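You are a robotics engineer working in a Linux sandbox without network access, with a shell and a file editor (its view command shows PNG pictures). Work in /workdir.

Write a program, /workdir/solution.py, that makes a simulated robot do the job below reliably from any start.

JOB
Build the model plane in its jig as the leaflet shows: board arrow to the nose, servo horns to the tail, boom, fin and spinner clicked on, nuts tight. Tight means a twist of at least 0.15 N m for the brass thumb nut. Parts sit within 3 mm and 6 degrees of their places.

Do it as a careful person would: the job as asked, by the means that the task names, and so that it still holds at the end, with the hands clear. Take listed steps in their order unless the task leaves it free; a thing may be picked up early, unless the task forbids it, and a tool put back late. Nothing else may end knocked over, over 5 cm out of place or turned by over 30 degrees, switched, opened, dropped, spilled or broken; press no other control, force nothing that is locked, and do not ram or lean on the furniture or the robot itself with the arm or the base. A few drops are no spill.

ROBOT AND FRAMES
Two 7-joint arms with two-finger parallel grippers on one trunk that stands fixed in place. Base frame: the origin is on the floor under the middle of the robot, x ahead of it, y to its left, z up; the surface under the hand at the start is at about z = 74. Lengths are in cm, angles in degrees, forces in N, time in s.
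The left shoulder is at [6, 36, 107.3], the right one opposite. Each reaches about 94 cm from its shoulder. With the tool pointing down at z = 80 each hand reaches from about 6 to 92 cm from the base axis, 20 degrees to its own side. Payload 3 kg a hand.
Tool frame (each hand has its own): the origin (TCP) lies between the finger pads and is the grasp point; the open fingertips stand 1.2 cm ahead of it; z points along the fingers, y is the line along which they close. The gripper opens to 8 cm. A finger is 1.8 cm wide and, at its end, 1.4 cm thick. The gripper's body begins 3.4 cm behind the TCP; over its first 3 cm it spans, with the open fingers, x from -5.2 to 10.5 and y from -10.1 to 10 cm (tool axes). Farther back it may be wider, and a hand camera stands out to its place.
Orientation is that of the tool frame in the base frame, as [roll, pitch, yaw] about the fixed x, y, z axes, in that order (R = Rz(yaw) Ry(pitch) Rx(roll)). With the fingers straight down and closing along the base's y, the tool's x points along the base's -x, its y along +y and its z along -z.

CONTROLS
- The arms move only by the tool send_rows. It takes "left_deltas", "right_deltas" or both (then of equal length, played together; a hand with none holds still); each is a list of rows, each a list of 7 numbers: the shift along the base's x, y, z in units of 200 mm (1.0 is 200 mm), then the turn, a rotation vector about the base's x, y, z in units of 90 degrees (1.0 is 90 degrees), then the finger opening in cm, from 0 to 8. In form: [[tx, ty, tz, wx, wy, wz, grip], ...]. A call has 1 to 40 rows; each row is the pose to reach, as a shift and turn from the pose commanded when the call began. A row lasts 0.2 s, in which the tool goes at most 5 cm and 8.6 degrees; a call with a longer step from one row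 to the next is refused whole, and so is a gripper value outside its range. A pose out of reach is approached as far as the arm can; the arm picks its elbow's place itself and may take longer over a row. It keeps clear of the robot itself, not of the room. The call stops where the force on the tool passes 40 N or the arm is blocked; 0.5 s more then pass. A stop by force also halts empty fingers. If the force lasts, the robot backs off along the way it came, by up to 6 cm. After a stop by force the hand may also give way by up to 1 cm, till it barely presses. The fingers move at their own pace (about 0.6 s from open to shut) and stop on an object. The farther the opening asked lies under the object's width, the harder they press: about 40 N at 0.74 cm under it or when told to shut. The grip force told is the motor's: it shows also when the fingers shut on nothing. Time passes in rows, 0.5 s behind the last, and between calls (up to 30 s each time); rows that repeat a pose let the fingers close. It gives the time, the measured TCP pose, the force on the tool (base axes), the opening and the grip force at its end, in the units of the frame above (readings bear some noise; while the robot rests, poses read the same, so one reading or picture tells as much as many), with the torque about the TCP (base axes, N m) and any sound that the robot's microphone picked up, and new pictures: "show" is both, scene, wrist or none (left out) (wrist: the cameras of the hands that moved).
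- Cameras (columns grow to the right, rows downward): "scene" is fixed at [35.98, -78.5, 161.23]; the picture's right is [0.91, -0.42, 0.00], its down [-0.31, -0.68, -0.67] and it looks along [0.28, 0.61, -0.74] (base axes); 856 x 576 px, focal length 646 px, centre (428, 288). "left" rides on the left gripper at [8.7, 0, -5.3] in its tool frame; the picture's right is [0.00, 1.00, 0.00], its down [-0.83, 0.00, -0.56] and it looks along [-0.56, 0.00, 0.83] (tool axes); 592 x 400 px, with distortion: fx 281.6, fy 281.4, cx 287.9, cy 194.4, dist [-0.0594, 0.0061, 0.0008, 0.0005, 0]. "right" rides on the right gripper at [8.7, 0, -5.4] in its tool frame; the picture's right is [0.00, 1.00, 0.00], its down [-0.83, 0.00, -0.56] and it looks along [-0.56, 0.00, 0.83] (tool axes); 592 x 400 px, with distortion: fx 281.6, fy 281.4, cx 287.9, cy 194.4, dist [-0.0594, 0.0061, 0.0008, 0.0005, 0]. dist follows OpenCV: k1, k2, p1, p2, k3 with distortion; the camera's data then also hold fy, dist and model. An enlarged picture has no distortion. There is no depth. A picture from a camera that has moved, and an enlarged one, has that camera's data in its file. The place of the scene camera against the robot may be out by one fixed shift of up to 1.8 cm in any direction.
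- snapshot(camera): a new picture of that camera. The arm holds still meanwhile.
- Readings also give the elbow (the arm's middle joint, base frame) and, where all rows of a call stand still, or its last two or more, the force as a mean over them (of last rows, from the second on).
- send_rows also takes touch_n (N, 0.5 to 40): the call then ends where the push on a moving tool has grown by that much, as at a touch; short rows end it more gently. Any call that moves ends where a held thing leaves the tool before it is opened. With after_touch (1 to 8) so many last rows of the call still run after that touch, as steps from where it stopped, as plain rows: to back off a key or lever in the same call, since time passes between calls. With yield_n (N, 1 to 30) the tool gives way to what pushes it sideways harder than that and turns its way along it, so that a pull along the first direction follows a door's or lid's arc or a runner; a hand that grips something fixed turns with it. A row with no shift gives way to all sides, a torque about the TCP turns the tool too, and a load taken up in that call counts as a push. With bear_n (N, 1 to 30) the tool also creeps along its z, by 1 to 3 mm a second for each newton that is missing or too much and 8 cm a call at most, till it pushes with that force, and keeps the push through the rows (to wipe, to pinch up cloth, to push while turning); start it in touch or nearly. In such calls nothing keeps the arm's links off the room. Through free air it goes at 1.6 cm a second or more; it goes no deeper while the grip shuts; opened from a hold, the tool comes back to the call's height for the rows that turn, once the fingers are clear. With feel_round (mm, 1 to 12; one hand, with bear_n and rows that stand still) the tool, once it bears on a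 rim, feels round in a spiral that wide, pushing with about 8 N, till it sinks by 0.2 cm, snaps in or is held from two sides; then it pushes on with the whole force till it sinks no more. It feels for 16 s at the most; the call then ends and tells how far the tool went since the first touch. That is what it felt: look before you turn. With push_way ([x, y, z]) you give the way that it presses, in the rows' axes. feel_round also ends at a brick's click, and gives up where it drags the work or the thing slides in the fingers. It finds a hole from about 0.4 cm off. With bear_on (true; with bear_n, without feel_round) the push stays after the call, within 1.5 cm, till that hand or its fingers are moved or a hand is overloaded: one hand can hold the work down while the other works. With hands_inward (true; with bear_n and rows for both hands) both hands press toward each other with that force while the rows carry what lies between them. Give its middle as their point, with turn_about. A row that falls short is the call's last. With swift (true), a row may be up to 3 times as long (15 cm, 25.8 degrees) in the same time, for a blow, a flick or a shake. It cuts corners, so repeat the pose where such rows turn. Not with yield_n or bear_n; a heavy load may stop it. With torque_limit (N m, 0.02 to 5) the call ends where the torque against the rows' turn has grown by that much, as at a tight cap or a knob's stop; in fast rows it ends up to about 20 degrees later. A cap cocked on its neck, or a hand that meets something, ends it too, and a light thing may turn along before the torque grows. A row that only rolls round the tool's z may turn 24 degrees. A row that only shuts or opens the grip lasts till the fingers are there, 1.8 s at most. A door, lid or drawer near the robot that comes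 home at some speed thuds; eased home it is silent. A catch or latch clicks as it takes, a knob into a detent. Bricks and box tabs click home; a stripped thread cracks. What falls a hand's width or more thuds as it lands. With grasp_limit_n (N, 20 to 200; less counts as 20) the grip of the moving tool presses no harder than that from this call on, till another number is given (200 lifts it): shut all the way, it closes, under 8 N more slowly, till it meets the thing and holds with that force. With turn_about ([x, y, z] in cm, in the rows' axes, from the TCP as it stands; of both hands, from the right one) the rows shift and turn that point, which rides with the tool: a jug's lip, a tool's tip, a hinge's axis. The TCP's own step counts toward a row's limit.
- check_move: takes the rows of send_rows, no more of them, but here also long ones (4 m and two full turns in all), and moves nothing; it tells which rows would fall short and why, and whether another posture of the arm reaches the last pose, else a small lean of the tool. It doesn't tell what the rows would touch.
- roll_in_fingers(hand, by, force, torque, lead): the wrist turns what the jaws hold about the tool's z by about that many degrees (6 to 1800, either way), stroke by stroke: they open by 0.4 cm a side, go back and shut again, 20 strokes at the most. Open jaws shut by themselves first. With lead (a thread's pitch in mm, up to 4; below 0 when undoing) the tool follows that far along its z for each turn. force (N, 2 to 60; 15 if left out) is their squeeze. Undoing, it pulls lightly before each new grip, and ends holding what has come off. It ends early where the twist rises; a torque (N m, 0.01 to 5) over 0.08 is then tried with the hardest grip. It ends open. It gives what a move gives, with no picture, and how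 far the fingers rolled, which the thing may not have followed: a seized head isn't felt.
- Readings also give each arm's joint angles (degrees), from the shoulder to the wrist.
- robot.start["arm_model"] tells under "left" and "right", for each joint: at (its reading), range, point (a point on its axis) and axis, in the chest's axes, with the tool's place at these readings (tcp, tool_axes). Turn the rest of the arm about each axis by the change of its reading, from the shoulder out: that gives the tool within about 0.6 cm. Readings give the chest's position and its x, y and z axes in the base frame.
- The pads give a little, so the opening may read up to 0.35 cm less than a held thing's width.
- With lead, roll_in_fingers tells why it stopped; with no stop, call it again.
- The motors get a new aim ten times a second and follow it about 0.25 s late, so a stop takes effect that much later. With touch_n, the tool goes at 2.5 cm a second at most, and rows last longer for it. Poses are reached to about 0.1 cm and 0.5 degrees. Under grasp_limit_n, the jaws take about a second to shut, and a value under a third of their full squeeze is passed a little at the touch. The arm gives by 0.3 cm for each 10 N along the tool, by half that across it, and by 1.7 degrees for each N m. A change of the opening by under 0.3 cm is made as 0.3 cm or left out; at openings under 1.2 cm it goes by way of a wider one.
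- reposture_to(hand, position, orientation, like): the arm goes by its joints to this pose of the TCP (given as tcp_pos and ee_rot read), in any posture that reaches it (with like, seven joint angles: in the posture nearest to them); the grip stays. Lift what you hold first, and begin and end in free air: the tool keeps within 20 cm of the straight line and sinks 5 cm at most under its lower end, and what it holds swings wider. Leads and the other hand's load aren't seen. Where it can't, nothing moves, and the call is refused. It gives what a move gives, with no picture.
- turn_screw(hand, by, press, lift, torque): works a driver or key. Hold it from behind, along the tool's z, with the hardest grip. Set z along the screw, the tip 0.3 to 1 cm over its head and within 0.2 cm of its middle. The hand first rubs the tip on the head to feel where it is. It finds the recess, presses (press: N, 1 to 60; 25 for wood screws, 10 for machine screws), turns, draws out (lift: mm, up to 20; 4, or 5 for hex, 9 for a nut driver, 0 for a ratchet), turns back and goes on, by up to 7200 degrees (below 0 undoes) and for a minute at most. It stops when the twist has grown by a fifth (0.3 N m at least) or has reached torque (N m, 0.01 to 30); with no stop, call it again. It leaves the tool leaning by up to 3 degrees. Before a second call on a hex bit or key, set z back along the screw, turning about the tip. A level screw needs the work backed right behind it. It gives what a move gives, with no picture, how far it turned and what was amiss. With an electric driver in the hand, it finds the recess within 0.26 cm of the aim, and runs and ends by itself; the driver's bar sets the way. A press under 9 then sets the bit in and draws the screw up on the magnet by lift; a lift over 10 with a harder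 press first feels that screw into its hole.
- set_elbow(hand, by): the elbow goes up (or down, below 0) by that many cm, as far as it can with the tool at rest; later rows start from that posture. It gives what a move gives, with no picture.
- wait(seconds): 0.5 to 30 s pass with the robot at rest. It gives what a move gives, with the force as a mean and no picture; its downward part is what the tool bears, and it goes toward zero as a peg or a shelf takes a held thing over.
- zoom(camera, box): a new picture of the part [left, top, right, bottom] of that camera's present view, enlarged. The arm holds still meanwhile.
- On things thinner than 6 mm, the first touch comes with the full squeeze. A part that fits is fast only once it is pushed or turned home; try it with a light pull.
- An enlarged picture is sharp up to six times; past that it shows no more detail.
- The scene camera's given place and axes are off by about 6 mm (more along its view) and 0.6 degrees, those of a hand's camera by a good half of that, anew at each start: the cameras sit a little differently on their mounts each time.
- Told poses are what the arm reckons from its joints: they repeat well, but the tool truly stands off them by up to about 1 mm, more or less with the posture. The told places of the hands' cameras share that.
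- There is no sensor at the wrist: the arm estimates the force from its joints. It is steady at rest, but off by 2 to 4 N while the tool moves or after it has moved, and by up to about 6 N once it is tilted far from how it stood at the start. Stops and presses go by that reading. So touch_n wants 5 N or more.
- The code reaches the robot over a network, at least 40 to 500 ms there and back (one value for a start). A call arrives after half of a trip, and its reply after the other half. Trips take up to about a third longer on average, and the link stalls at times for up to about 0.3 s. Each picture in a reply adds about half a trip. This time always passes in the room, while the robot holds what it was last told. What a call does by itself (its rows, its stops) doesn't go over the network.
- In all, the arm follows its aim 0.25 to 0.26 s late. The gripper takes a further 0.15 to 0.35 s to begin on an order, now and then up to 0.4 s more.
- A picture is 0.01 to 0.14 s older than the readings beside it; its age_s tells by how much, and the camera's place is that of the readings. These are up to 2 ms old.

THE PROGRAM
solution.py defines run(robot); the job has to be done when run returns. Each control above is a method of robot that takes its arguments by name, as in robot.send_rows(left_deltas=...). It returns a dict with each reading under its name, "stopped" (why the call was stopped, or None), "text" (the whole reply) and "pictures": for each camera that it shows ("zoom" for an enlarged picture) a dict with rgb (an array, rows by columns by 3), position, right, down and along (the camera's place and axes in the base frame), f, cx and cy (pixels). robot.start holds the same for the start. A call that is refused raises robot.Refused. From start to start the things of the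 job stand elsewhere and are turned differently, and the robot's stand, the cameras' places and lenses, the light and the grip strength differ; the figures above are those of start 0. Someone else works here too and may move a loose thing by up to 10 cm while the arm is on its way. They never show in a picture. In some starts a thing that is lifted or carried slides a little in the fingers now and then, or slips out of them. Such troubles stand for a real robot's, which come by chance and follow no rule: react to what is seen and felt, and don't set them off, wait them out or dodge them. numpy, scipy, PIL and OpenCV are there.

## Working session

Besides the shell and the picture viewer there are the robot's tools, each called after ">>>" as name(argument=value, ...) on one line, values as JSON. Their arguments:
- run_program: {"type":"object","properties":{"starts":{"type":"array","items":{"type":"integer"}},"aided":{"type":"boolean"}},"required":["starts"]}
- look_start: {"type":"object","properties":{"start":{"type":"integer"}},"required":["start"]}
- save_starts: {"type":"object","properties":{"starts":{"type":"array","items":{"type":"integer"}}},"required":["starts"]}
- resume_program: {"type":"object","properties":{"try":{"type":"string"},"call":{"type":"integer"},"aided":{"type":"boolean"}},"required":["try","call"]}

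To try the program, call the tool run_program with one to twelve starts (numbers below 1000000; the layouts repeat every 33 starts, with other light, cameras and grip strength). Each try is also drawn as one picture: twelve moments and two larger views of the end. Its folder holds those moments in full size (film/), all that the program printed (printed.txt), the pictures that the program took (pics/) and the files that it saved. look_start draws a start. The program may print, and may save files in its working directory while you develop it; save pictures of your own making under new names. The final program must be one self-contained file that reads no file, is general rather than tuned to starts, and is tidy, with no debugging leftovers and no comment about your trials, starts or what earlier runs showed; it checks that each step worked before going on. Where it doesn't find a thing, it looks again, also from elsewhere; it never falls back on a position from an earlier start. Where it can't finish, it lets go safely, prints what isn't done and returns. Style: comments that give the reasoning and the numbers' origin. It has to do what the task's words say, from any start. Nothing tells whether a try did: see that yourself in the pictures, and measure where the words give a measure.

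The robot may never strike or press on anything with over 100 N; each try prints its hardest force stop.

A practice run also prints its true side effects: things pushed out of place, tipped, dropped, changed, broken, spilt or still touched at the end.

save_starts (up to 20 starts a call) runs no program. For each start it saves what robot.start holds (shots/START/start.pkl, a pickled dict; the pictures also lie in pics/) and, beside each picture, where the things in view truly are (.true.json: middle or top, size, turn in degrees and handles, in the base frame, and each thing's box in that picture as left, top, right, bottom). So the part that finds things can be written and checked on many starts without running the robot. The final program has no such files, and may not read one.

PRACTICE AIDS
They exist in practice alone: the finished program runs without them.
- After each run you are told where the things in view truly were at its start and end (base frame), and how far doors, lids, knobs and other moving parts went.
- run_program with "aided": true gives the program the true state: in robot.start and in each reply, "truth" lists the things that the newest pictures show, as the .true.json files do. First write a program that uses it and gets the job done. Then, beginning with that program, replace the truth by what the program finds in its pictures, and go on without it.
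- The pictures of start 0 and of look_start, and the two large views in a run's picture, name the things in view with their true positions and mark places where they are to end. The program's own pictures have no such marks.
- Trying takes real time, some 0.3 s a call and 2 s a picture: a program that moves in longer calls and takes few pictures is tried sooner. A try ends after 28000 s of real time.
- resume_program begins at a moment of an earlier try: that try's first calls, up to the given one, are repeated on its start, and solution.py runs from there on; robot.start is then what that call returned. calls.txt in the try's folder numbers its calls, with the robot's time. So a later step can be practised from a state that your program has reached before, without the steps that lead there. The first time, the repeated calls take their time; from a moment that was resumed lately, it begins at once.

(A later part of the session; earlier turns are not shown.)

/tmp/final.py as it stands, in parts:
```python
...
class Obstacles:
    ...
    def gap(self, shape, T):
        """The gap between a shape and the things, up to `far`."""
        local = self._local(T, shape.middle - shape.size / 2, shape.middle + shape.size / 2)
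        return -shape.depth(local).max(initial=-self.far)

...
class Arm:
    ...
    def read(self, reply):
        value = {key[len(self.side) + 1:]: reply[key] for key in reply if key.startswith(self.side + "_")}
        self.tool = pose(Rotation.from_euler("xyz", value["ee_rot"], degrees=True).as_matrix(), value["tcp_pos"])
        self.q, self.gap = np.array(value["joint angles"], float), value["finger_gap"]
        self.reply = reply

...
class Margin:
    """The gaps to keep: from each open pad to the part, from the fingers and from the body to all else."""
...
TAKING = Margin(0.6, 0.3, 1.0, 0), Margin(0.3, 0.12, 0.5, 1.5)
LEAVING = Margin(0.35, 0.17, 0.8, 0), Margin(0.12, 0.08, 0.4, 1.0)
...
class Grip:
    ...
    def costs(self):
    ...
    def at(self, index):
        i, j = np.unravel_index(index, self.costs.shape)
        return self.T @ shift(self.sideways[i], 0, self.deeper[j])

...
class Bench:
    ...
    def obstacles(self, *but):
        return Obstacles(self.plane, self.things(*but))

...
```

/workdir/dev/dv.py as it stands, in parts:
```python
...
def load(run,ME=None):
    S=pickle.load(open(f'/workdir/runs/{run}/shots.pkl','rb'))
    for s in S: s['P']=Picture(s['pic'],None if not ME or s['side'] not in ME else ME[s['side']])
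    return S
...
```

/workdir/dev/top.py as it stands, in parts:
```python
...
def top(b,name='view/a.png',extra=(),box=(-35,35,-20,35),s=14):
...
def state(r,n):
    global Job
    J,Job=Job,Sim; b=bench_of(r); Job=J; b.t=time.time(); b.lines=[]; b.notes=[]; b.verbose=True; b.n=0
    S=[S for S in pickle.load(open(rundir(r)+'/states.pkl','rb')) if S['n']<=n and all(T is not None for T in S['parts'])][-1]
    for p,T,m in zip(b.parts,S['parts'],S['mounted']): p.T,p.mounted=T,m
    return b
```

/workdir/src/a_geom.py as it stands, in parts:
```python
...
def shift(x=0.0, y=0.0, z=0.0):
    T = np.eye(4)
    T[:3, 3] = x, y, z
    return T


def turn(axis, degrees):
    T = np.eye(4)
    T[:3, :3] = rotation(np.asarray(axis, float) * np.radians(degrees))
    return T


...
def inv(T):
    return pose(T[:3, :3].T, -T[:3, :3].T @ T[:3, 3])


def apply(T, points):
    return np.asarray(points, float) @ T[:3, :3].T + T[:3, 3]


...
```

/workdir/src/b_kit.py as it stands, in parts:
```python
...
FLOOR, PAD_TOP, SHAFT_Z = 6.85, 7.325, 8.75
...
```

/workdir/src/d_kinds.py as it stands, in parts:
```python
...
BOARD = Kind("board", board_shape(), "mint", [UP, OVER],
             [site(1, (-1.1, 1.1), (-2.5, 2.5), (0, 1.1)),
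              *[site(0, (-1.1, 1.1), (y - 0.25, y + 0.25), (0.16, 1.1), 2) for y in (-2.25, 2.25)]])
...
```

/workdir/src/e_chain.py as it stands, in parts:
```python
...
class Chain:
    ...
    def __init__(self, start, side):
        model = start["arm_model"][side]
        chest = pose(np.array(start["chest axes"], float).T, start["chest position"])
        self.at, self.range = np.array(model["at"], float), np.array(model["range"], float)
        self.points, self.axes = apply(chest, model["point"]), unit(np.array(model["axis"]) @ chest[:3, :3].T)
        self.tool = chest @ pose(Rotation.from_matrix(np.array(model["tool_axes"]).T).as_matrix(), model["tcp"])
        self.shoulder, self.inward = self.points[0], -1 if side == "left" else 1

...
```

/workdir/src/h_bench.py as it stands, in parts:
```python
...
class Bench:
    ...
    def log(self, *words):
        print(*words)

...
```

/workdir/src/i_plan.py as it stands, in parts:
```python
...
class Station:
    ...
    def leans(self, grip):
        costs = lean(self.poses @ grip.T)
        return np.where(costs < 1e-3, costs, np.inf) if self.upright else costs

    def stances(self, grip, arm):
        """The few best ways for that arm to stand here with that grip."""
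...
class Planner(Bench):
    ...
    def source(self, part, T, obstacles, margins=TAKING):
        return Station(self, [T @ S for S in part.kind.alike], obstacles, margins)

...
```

View /workdir/view/a.png

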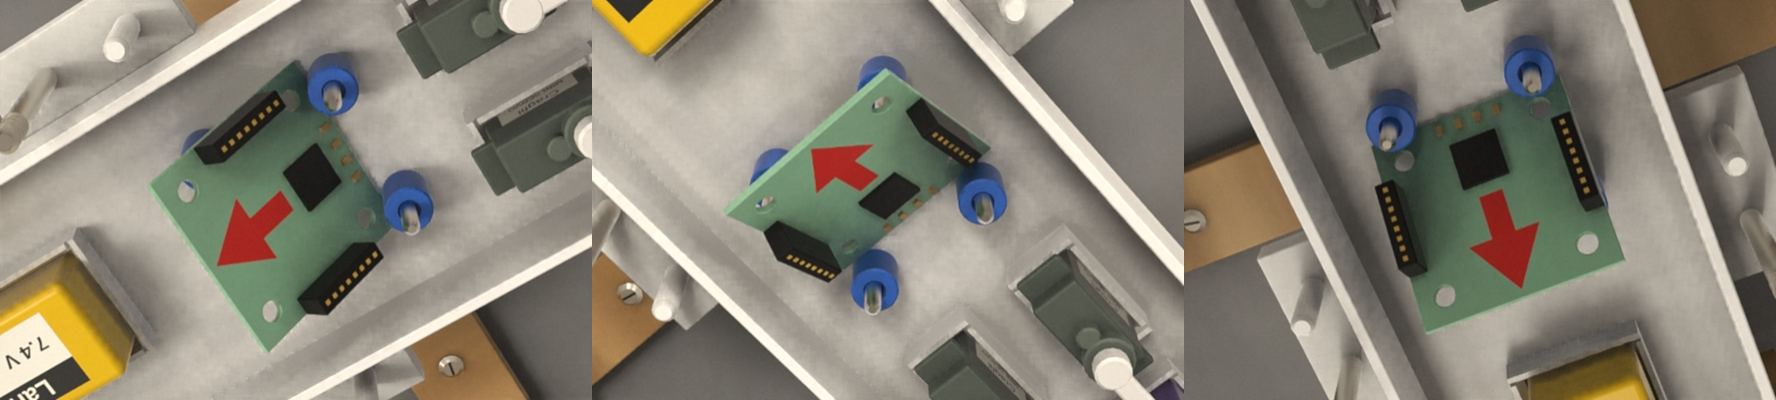

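```bash
cd /workdir; cat > dev/ends.py <<'E'
"usage: ends.py batch start:x:y ... -> view/a.png: the last pictures that show the nose, the nuts and the fin"
import sys,glob,json,cv2,numpy as np
tiles=[]
for a in sys.argv[2:]:
    s,x,y=a.split(':'); x,y=float(x),float(y); d=f'runs/{sys.argv[1]}_start{s}/pics/'; row=[]
    for P,r in (((x,y-17.5,83),9.5),((x,y-4,85),9),((x,y+28.5,86.5),8.5)):
        t=np.zeros((200,200,3),np.uint8)
        for f in sorted(glob.glob(d+'*.png'),key=lambda f:-int(f.split('/')[-1].split('_')[0])):
            try: c=json.load(open(f[:-4]+'.json'))
            except Exception: continue
            v=np.subtract(P,c['position']); z=v@c['along']
            if z<5 or 'scene' in f: continue
            u,w,R=c['cx']+c['f']*(v@c['right'])/z,c['cy']+c['f']*(v@c['down'])/z,c['f']*r/z
            if .45*R<u<592-.45*R and .45*R<w<400-.45*R and R<330:
                im=cv2.imread(f); k=100/R; t=cv2.warpAffine(im,np.array([[k,0,100-k*u],[0,k,100-k*w]]),(200,200),flags=cv2.INTER_CUBIC)
                cv2.putText(t,s+' #'+f.split('/')[-1].split('_')[0],(2,14),0,.5,(0,255,255)); break
        row.append(t)
    tiles.append(np.hstack(row))
while len(tiles)%3: tiles.append(np.zeros_like(tiles[0]))
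cv2.imwrite('view/a.png',np.vstack([np.hstack(tiles[k:k+3]) for k in range(0,len(tiles),3)]))
E
python dev/ends.py 053 181:62:-3.5 183:62:-8.5 56:62:-13.5 58:62:1.5 59:62:-3.5 60:62:-13.5 61:67:-3.5 62:62:1.5 63:62:-3.5 64:67:-3.5 65:67:-13.5
cat > /tmp/j.py <<'E'
exec(open('/workdir/dev/top.py').read())
b=state('052_start28',221); st=b.steps[8]; p=st.part
for ang in range(30,48,2):
    T=b.plane@shift(.5,-.1,8.85)@turn(Y,-ang)@shift(0,0,-.55); print(ang,round(b.obstacles(p).gap(p.shape,T),2),round(apply(T,p.shape.points)[:,2].min()-b.plane[2,3]-FLOOR,2),end='; ')
p.T=b.plane@shift(.5,-.1,8.85)@turn(Y,-40)@shift(0,0,-.55); ob=b.obstacles(p)
for M in (TAKING,LEAVING,(Margin(.2,.05,.4,2),),(Margin(.12,.0,.4,2),)):
    take=b.source(p,p.T,ob,M); print()
    for g in BOARD.grips:
        if take.leans(g).min()<np.inf and g.costs.min()<np.inf:
            for a in b.arms:
                S=take.stances(g,a)
                if S: c=g.costs+S[0].crowding; print(a.side[0],g.axis,'%.1f'%(c.min()+S[0].cost),(inv(b.plane)@S[0].T@g.T)[:3,2],g.at(c.argmin())[:3,3])
E
python /tmp/j.py; grep -n "def fuselage_shape" -A24 src/b_kit.py
```

```text
30 -0.07 0.27; 32 -0.08 0.21; 34 -0.08 0.15; 36 -0.06 0.09; 38 -0.06 0.03; 40 -0.03 -0.03; 42 -0.06 -0.08; 44 -0.08 -0.13; 46 -0.06 -0.18; 



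l 1 4.4 [-0.34  0.   -0.94] [0.14 0.   1.07]
r 1 2.3 [-0.34  0.   -0.94] [0.14 0.   1.07]
l 1 3.4 [-0.17  0.   -0.98] [0.23 0.   0.74]
r 1 2.0 [-0.17  0.   -0.98] [0.23 0.   0.74]
l 1 2.8 [-0.  0. -1.] [0.18 0.   0.76]
r 1 2.0 [-0.  0. -1.] [0.18 0.   0.76]
l 1 2.4 [ 0.17 -0.   -0.98] [0.19 0.   0.88]
r 1 2.0 [ 0.17 -0.   -0.98] [0.19 0.   0.88]
l 1 2.2 [ 0.34 -0.   -0.94] [0.1  0.   0.83]
r 1 2.1 [ 0.34 -0.   -0.94] [0.1  0.   0.83]
l 1 2.5 [ 0.5  -0.   -0.87] [0.52 0.   1.05]
r 1 2.5 [ 0.5  -0.   -0.87] [0.52 0.   1.05]
l 1 2.5 [ 0.5  -0.   -0.87] [0.33 0.   1.19]
r 1 4.3 [ 0.5  -0.   -0.87] [0.33 0.   1.19]
l 1 2.1 [ 0.34 -0.   -0.94] [0.1  0.   0.83]
r 1 3.5 [ 0.34 -0.   -0.94] [0.1  0.   0.83]
l 1 2.0 [ 0.17 -0.   -0.98] [0.19 0.   0.88]
r 1 3.0 [ 0.17 -0.   -0.98] [0.19 0.   0.88]
l 1 2.0 [ 0.  0. -1.] [0.18 0.   0.76]
r 1 2.5 [ 0.  0. -1.] [0.18 0.   0.76]
l 1 2.0 [-0.17  0.   -0.98] [0.23 0.   0.74]
r 1 2.2 [-0.17  0.   -0.98] [0.23 0.   0.74]
l 1 2.5 [-0.34  0.   -0.94] [0.27 0.   1.14]
r 1 2.4 [-0.34  0.   -0.94] [0.27 0.   1.14]
l 1 4.7 [-0.5   0.   -0.87] [1.68 0.   0.98]
r 1 4.0 [-0.5   0.   -0.87] [1.68 0.   0.98]
32:def fuselage_shape():
33-    solids = [box(-12.9, 12.9, -4.4, 4.4, 6.58, FLOOR, "white", traced=False),
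34-              box(-17.4, -13, -1.2, 1.2, 6.58, PAD_TOP, "white"),
35-              box(13, 16, -2.3, 2.3, 6.58, FLOOR, "white"),
36-              box(14.83, 15.76, -0.69, 0.69, FLOOR, 7.32, "white"),
37-              box(12.7, 13, -2.0, 2.0, 9.13, 9.95, "white"),
38-              *pocket(-10.4, 0, 1.15, 2.05, 7.45), *pocket(9.2, 0, 3.15, 1.55, 7.65)]
39-    for s in SIDES:
40-        solids += [box(-13, 13, s * 4.22, s * 4.5, 6.58, 9.13, "white"),
41-                   box(s * 12.72, s * 13, -4.22, 4.22, 6.58, 9.13, "white"),
42-                   box(0.31, 5.5, s * 4.5, s * 6.5, 6.58, PAD_TOP, "white"),
43-                   box(12.7, 13.96, s * 2.0, s * 2.3, FLOOR, 9.95, "white"),
44-                   box(13.58, 13.96, s * 1.49, s * 2.0, FLOOR, 9.95, "white"),
45-                   peg(1.8, s * 1.8, 0.2, FLOOR, 9.255), peg(-1.8, s * 1.8, 0.2, FLOOR, 9.255),
46-                   peg(1.6, s * 5.5, 0.3, PAD_TOP, 9.3), peg(4.0, s * 5.5, 0.29, PAD_TOP, 12.16),
47-                   peg(-15.21 + s, 0, 0.3, PAD_TOP, 8.95), *pocket(-5.8, s * 1.7, 1.45, 0.71, 7.85)]
48-    return Shape(solids, step=0.12)
49-
50-
51-def jig_shape():
52-    solids = [box(-30, 14, -3, 3, 0, 0.75, "wood"), box(-0.8, 2.2, -14.6, 14.6, 0, 0.74, "wood"),
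53-              box(-29.4, -28.2, -1.6, 1.6, 0.75, 7.3, "wood"), box(-16, -14.8, -1.2, 1.2, 0.75, 6.58, "wood")]
54-    for s in SIDES:
55-        solids += [box(-0.8, 2.2, s * 13.4, s * 14.6, 0.74, 7.3, "wood"),
56-                   box(s * 11.6, s * 12.8, -5.2, 5.2, 0.75, 6.58, "wood")]
```

View /workdir/view/a.png

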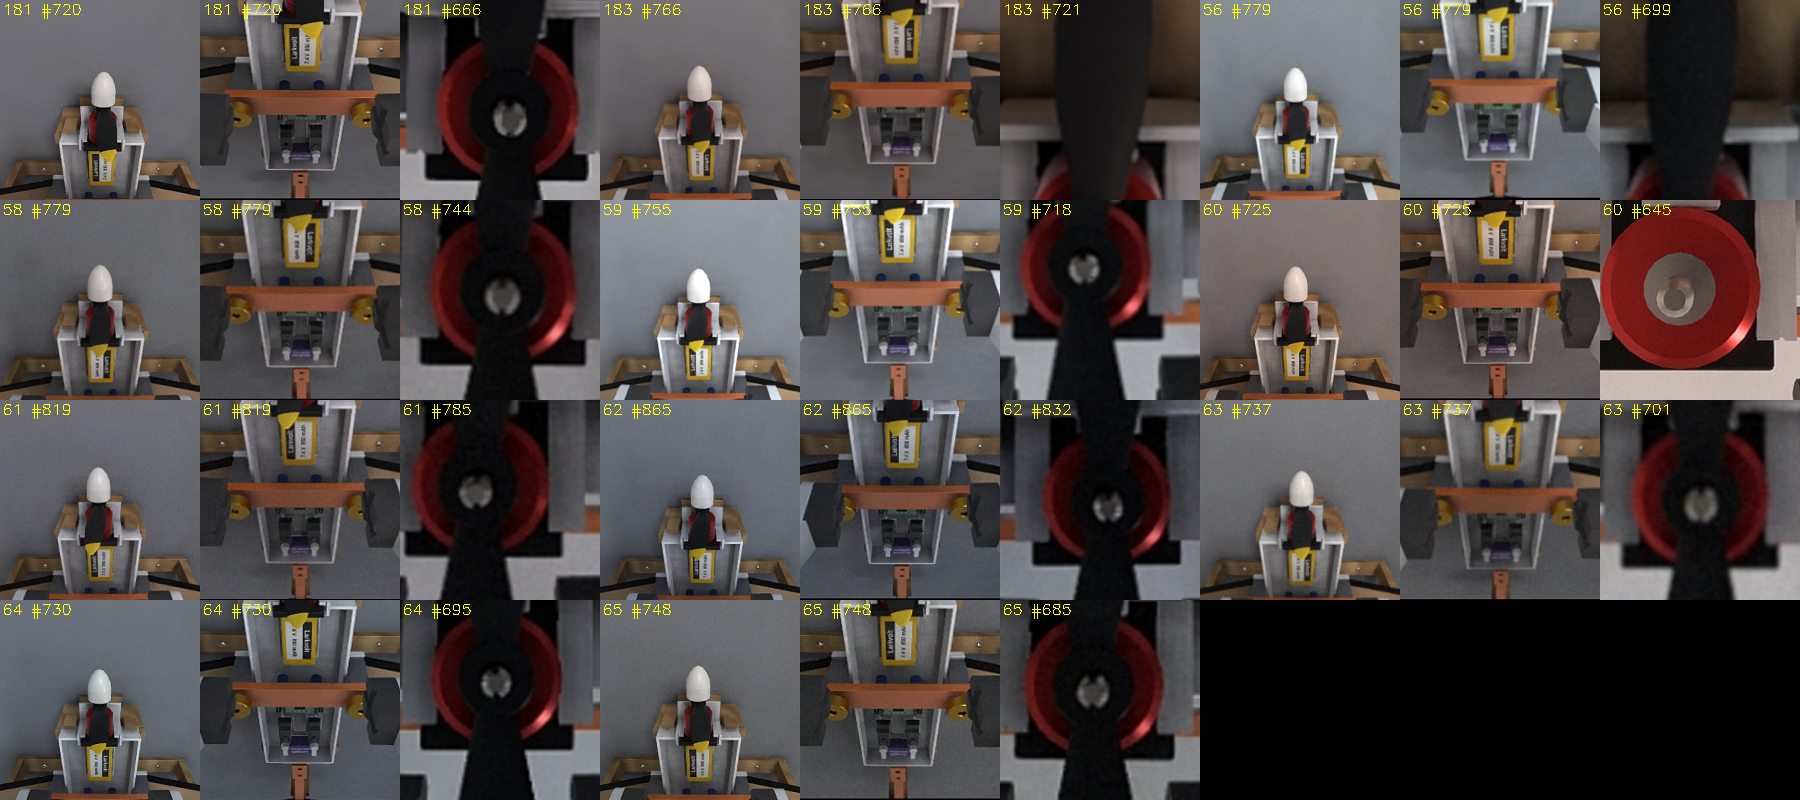

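```bash
cd /workdir; sed -i "s/if z<5 or 'scene' in f: continue/if z<5 or z>34 or 'scene' in f or 'zoom' in f: continue/; s/for P,r in (((x,y-17.5,83),9.5),((x,y-4,85),9),((x,y+28.5,86.5),8.5)):/for P,r in (((x,y-17.5,83),9.5),((x,y-4,85),9),((x,y+28.5,85.5),9))[int(os.environ.get('FROM',0)):]:/; s/^import sys,/import os,sys,/" dev/ends.py; sed -i 's/while len(tiles)%3/N=6 if os.environ.get("FROM") else 3\nwhile len(tiles)%N/; s/tiles\[k:k+3\]) for k in range(0,len(tiles),3)/tiles[k:k+N]) for k in range(0,len(tiles),N)/' dev/ends.py
FROM=2 python dev/ends.py 053 181:62:-3.5 183:62:-8.5 56:62:-13.5 58:62:1.5 59:62:-3.5 60:62:-13.5 61:67:-3.5 62:62:1.5 63:62:-3.5 64:67:-3.5 65:67:-13.5; cp view/a.png view/b.png
python - <<'E'
import cv2,numpy as np,glob,json
fs=sorted(glob.glob('/workdir/runs/053_start62/pics/*.png'),key=lambda f:int(f.split('/')[-1].split('_')[0]))
fs=[f for f in fs if 135<int(f.split('/')[-1].split('_')[0])<400]
T=[]
for f in fs[:70]:
    t=cv2.resize(cv2.imread(f),(178,120)); cv2.putText(t,f.split('/')[-1].split('_')[0],(2,12),0,.45,(0,255,255)); T.append(t)
while len(T)%10: T.append(0*T[0])
cv2.imwrite('/workdir/view/a.png',np.vstack([np.hstack(T[k:k+10]) for k in range(0,len(T),10)]))
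E
```

```text
(no output)
```

View /workdir/view/b.png

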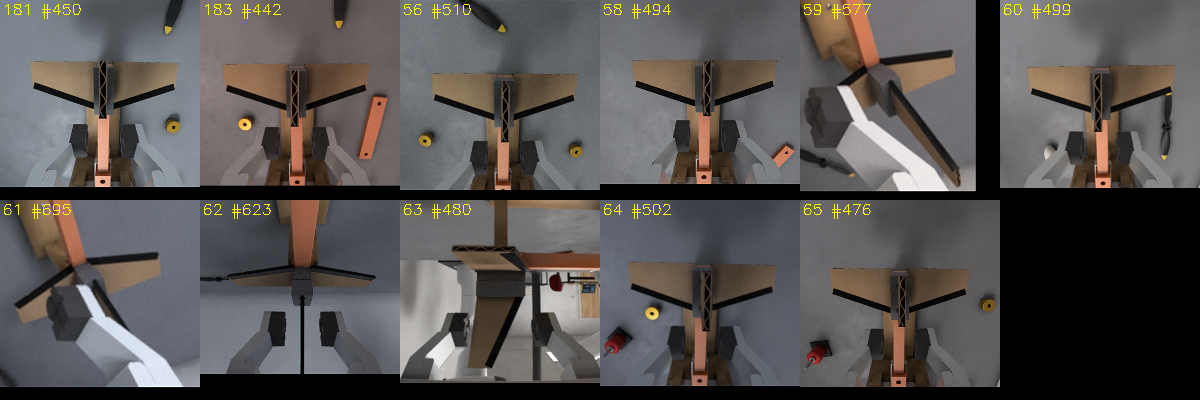

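View /workdir/view/a.png

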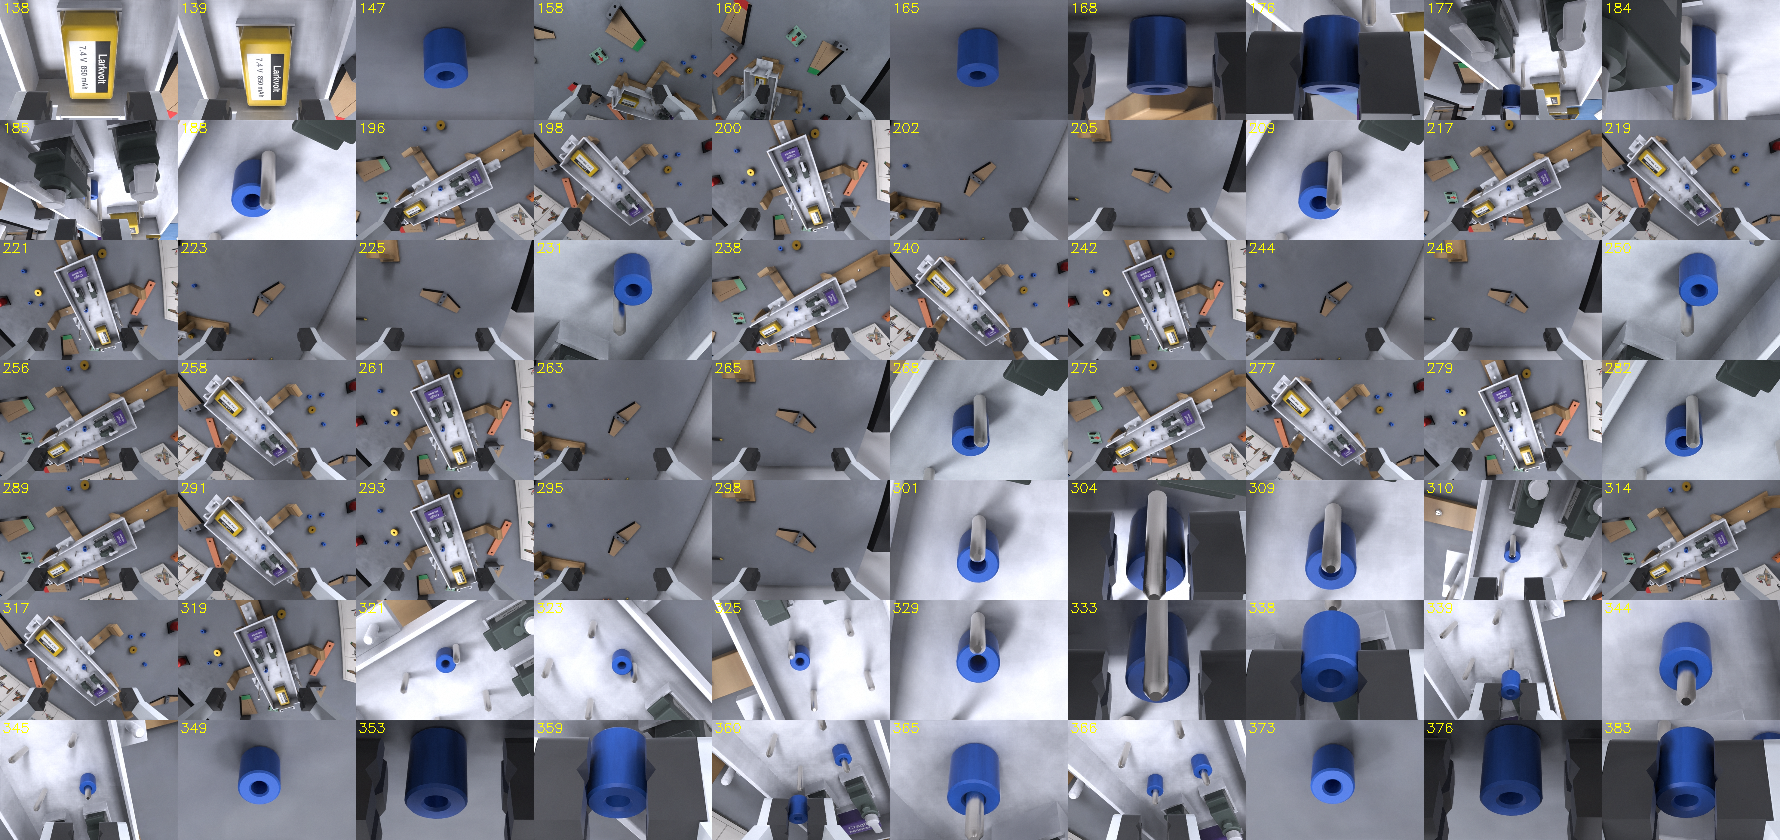

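```bash
cd /workdir; python - <<'E'
import glob,re,collections,numpy as np
D=collections.defaultdict(list)
for f in glob.glob('runs/04[3-9]*/log.txt')+glob.glob('runs/05*/log.txt'):
    k=None
    for l in open(f):
        m=re.match(r'\d+ ([a-z][a-z -]+) mount',l)
        if m: k=m[1]
        m=re.match(r'\d+   seat ([\d.]+)/(\d+) \[(.*?)\]',l)
        if m: D[k].append((float(m[1]),int(m[2]),*map(float,m[3].split())))
for k,v in D.items():
    v=np.array(v); print(f'{k:18s}',len(v),'support',np.sort(v[:,0])[:7],np.median(v[:,0]),'count',np.sort(v[:,1])[:5],np.median(v[:,1]),'lat',np.sort(np.hypot(v[:,2],v[:,3]))[-3:].round(2))
E
sed -n 146,175p runs/053_start62/calls.txt | paste -sd' '; python - <<'E'
import cv2,numpy as np
ims=[cv2.imread(f'/workdir/runs/053_start62/pics/{n}_zoom.png') for n in (168,176,177,184,185,188)]
cv2.imwrite('/workdir/view/a.png',np.vstack([np.hstack([cv2.resize(i,(592,400)) for i in ims[k:k+3]]) for k in (0,3)]))
E
grep -n "^class Picture" -A32 src/c_vision.py; grep -n "^class Fit" -A62 src/c_vision.py
```

```text
servo              76 support [0.52 0.55 0.55 0.56 0.58 0.58 0.58] 0.625 count [714. 722. 724. 733. 807.] 864.5 lat [0.11 0.12 0.15]
receiver           37 support [0.64 0.76 0.76 0.81 0.81 0.82 0.82] 0.84 count [184. 222. 241. 245. 248.] 264.0 lat [0.08 0.09 0.09]
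battery            37 support [0.82 0.86 0.87 0.87 0.88 0.88 0.88] 0.92 count [645. 645. 701. 705. 706.] 794.0 lat [0.07 0.08 0.09]
spacer             144 support [0.69 0.7  0.72 0.72 0.72 0.72 0.73] 0.79 count [154. 158. 195. 207. 210.] 464.0 lat [0.08 0.08 0.09]
board              36 support [0.72 0.74 0.75 0.75 0.76 0.77 0.77] 0.8 count [1062. 1094. 1096. 1108. 1162.] 1210.0 lat [0.05 0.06 0.07]
boom               38 support [0.73 0.73 0.74 0.76 0.77 0.78 0.78] 0.81 count [423. 425. 427. 427. 430.] 458.5 lat [0.11 0.11 0.14]
tailplane          35 support [0.55 0.58 0.59 0.59 0.59 0.6  0.6 ] 0.64 count [ 845. 1144. 1173. 1180. 1186.] 1261.0 lat [0.09 0.1  0.18]
fin                47 support [0.58 0.59 0.6  0.62 0.62 0.66 0.67] 0.77 count [257. 269. 281. 288. 294.] 401.0 lat [0.21 0.23 0.28]
red-tipped wing    34 support [0.7  0.71 0.71 0.71 0.71 0.72 0.72] 0.745 count [529. 557. 575. 579. 608.] 948.0 lat [0.13 0.14 0.14]
green-tipped wing  34 support [0.66 0.66 0.67 0.68 0.68 0.69 0.7 ] 0.72 count [875. 881. 908. 917. 918.] 948.5 lat [0.18 0.18 0.2 ]
bridge             34 support [0.86 0.86 0.88 0.88 0.89 0.89 0.89] 0.92 count [427. 432. 439. 451. 459.] 483.0 lat [0.08 0.08 0.09]
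thumb nut          68 support [0.66 0.69 0.69 0.69 0.69 0.69 0.7 ] 0.78 count [742. 749. 750. 751. 751.] 761.5 lat [0.11 0.11 0.11]
motor              34 support [0.57 0.59 0.61 0.62 0.65 0.69 0.73] 0.805 count [771. 776. 789. 808. 810.] 826.0 lat [0.07 0.08 0.09]
propeller          39 support [0.13 0.14 0.18 0.2  0.2  0.21 0.68] 0.81 count [464. 477. 478. 478. 479.] 489.0 lat [0.12 0.13 0.23]
spinner            33 support [0.54 0.56 0.59 0.61 0.62 0.66 0.66] 0.75 count [ 74.  75.  96.  97. 100.] 140.0 lat [0.26 0.36 0.46]
146 250.9 s reposture_to 147 251.9 s send_rows 148 252.1 s zoom 149 252.3 s zoom 150 254.0 s send_rows 151 255.4 s send_rows 152 261.0 s send_rows 153 262.3 s send_rows 154 264.2 s send_rows 155 264.4 s zoom 156 264.6 s zoom 157 266.5 s send_rows 158 269.2 s reposture_to 159 269.3 s zoom 160 270.6 s send_rows 161 273.1 s send_rows 162 276.0 s send_rows 163 277.7 s send_rows 164 278.6 s send_rows 165 280.1 s reposture_to 166 280.2 s snapshot 167 282.9 s reposture_to 168 283.0 s snapshot 169 287.3 s reposture_to 170 287.5 s snapshot 171 290.4 s reposture_to 172 290.5 s snapshot 173 293.1 s reposture_to 174 293.3 s snapshot 175 297.5 s reposture_to
29:class Picture:
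30-    """One picture as from a plain pinhole camera.  T is the camera's pose: x right, y down, z ahead."""
31-
32-    def __init__(self, data, camera, hand=()):
33-        rgb = np.ascontiguousarray(data["rgb"][:, :, :3])
34-        self.height, self.width = rgb.shape[:2]
35-        # The told centre counts from the picture's corner, OpenCV from the first pixel's middle.
36-        self.f, self.centre = float(data["f"]), np.array([data["cx"], data["cy"]], float) - 0.5
37-        if data.get("dist") is not None:
38-            K = np.array([[self.f, 0, self.centre[0]], [0, data.get("fy", self.f), self.centre[1]], [0, 0, 1]])
39-            plain = K.copy()
40-            plain[1, 1] = self.f
41-            maps = cv2.initUndistortRectifyMap(K, np.array(data["dist"], float), None, plain,
42-                                               (self.width, self.height), cv2.CV_32FC1)
43-            rgb = cv2.remap(rgb, *maps, cv2.INTER_CUBIC, borderMode=cv2.BORDER_REPLICATE)
44-        self.rgb, self.camera, self.hand = rgb, camera, list(hand)
45-        axes = np.array([data["right"], data["down"], data["along"]], float).T
46-        self.told = pose(Rotation.from_matrix(axes).as_matrix(), data["position"])
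47-
48-    @property
49-    def T(self):
50-        return self.told @ self.camera.error
51-
52-    @property
53-    def eye(self):
54-        return self.T[:3, 3]
55-
56-    @cached_property
57-    def smooth(self):
58-        return cv2.GaussianBlur(self.rgb.astype(np.float32), (0, 0), 0.8)
59-
60-    def scale(self, point):
61-        """Pixels to the cm at that point."""
195:class Fit:
196-    """A shape's pose, moved so that its edges fall on those in the pictures.
197-
198-    `spread` says how far off the pose T may be: three shifts and three angles, in `axes`, about `pivot`.
199-    `slack` is how far beside each edge to search (cm).  Afterwards `T` is the pose, `moved` the nudge that led
200-    to it, `covariance` that nudge's, and `support` the share of the `count` edge points that were found.
201-    """
202-
203-    def __init__(self, shape, T, pictures, spread, slack, axes=np.eye(4), pivot=None, others=(), region=None):
204-        middle = apply(T, shape.middle) if pivot is None else pivot
205-        spread = np.r_[spread[:3], np.radians(spread[3:])]
206-        self.T, self.frame, self.moved, self.covariance = T, pose(axes, middle), np.zeros(6), np.diag(spread ** 2)
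207-        self.support, self.count, self.proof = 0.0, 0, 0.0
208-        reach = slack
209-        while True:
210-            traces = [Trace(p, shape, self.T, min(reach * p.scale(middle) + 2, 70), others, region=region) for p in pictures]
211-            traces = [t for t in traces if len(t.at) >= 8]
212-            if not traces:
213-                return
214-            # The shapes are right to about 0.15 mm, and no edge is found to better than a pixel.
215-            floor = [max(1.0, 0.015 * t.picture.scale(middle)) for t in traces]
216-            sigmas = [max(low, reach * t.picture.scale(middle) / 3) for low, t in zip(floor, traces)]
217-            if reach == slack:
218-                self.moved = self._guess(traces, sigmas, spread, slack)
219-                sigmas = [max(low, sigma / 2) for low, sigma in zip(floor, sigmas)]
220-            for _ in range(5):
221-                self.T = self.frame @ nudge(self.moved) @ inv(self.frame) @ T
222-                H, b = np.diag(spread ** -2), -self.moved / spread ** 2
223-                for t, sigma in zip(traces, sigmas):
224-                    gap, trust, J = self._slopes(t, sigma)
225-                    # Errors along an edge go together: a picture is worth some 40 separate measurements.
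226-                    weight = trust * min(1, 40 / len(gap)) / (sigma / 2) ** 2
227-                    # An outline that is 0.06 mm too wide all round shows just like one that is nearer.
228-                    swell = np.sum(unit(t.uv - t.uv.mean(0)) * t.normal, 1) * 0.006 * t.picture.scale(middle)
229-                    pull = (J - np.outer(swell, (swell * weight) @ J) / (swell ** 2 @ weight + 1)).T * weight
230-                    H, b = H + pull @ J, b + pull @ gap
231-                self.moved += np.linalg.solve(H, b)
232-            self.T = self.frame @ nudge(self.moved) @ inv(self.frame) @ T
233-            if reach < slack and sigmas == floor:
234-                break
235-            reach /= 2.5
236-        found = np.concatenate([t.support(inv(t.picture.T) @ self.T, 1.3 * sigma) for t, sigma in zip(traces, sigmas)])
237-        self.support, self.count, self.covariance = found.mean(), len(found), np.linalg.inv(H)
238-        # A glimpse of a few edge points proves little: by chance, a fifth of them meet some edge.
239-        self.proof = self.support + (0.2 - self.support) / (1 + self.count / (20 * shape.radius))
240-
241-    def _slopes(self, trace, sigma):
242-        to_camera = inv(trace.picture.T)
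243-        gap, trust, slope = trace.misfit(to_camera @ self.T, sigma)
244-        slope = slope @ (to_camera @ self.frame)[:3, :3]
245-        return gap, trust, np.c_[slope, np.cross(apply(inv(self.frame) @ self.T, trace.at) - self.moved[:3], slope)]
246-
247-    def _guess(self, traces, sigmas, spread, slack):
248-        """The best of many trial nudges, lest an edge be drawn to its neighbour."""
249-        lever = np.linalg.norm(apply(inv(self.frame) @ self.T, traces[0].at), axis=1).mean()
250-        size = np.minimum(spread, slack / 2 / np.array([1, 1, 1, lever, lever, lever]))
251-        draws = size * np.random.default_rng(0).normal(size=(600, 6)) * np.linspace(0, 1.2, 600)[:, None] ** 0.5
252-        score = -0.5 * np.sum((draws / spread) ** 2, 1)
253-        for t, sigma in zip(traces, sigmas):
254-            few = slice(None, None, len(t.at) // 150 + 1)
255-            moved = draws @ self._slopes(t, sigma)[2][few].T
256-            near = t.strength[few] * np.exp(-2 * ((t.offset[few] - moved[..., None]) / sigma) ** 2)
257-            score += near.max(2).mean(1) * min(len(t.at), 100)
```

View /workdir/view/a.png

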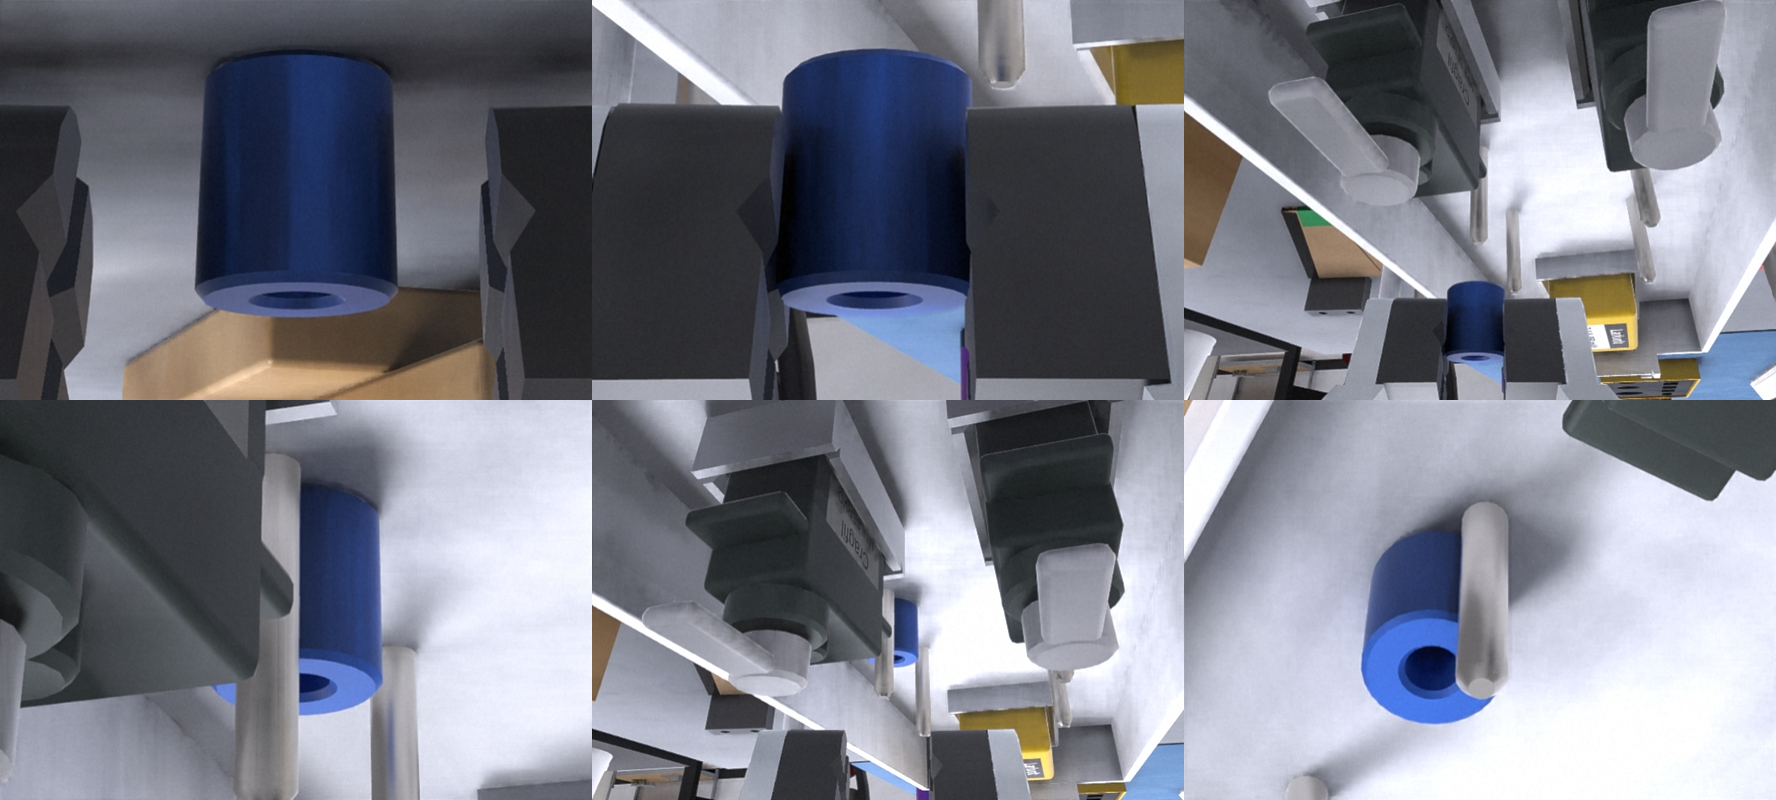

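```bash
cd /workdir; cmp solution.py bak/final_c19.py && echo same; wc -l solution.py src/*.py; ls | head -80; nproc; uptime
```

```text
same
  2729 solution.py
   224 src/a_geom.py
   167 src/b_kit.py
   258 src/c_vision.py
   127 src/d_find.py
   171 src/d_kinds.py
   132 src/e_chain.py
   209 src/f_arm.py
   111 src/g_grip.py
   297 src/h_bench.py
   542 src/i_plan.py
   504 src/j_job.py
  5471 total
bak
dev
pics
runs
shots
sims.out
solution.py
src
start0
view
2
 15:58:28 up 21:19,  0 users,  load average: 0.00, 0.10, 0.69
```

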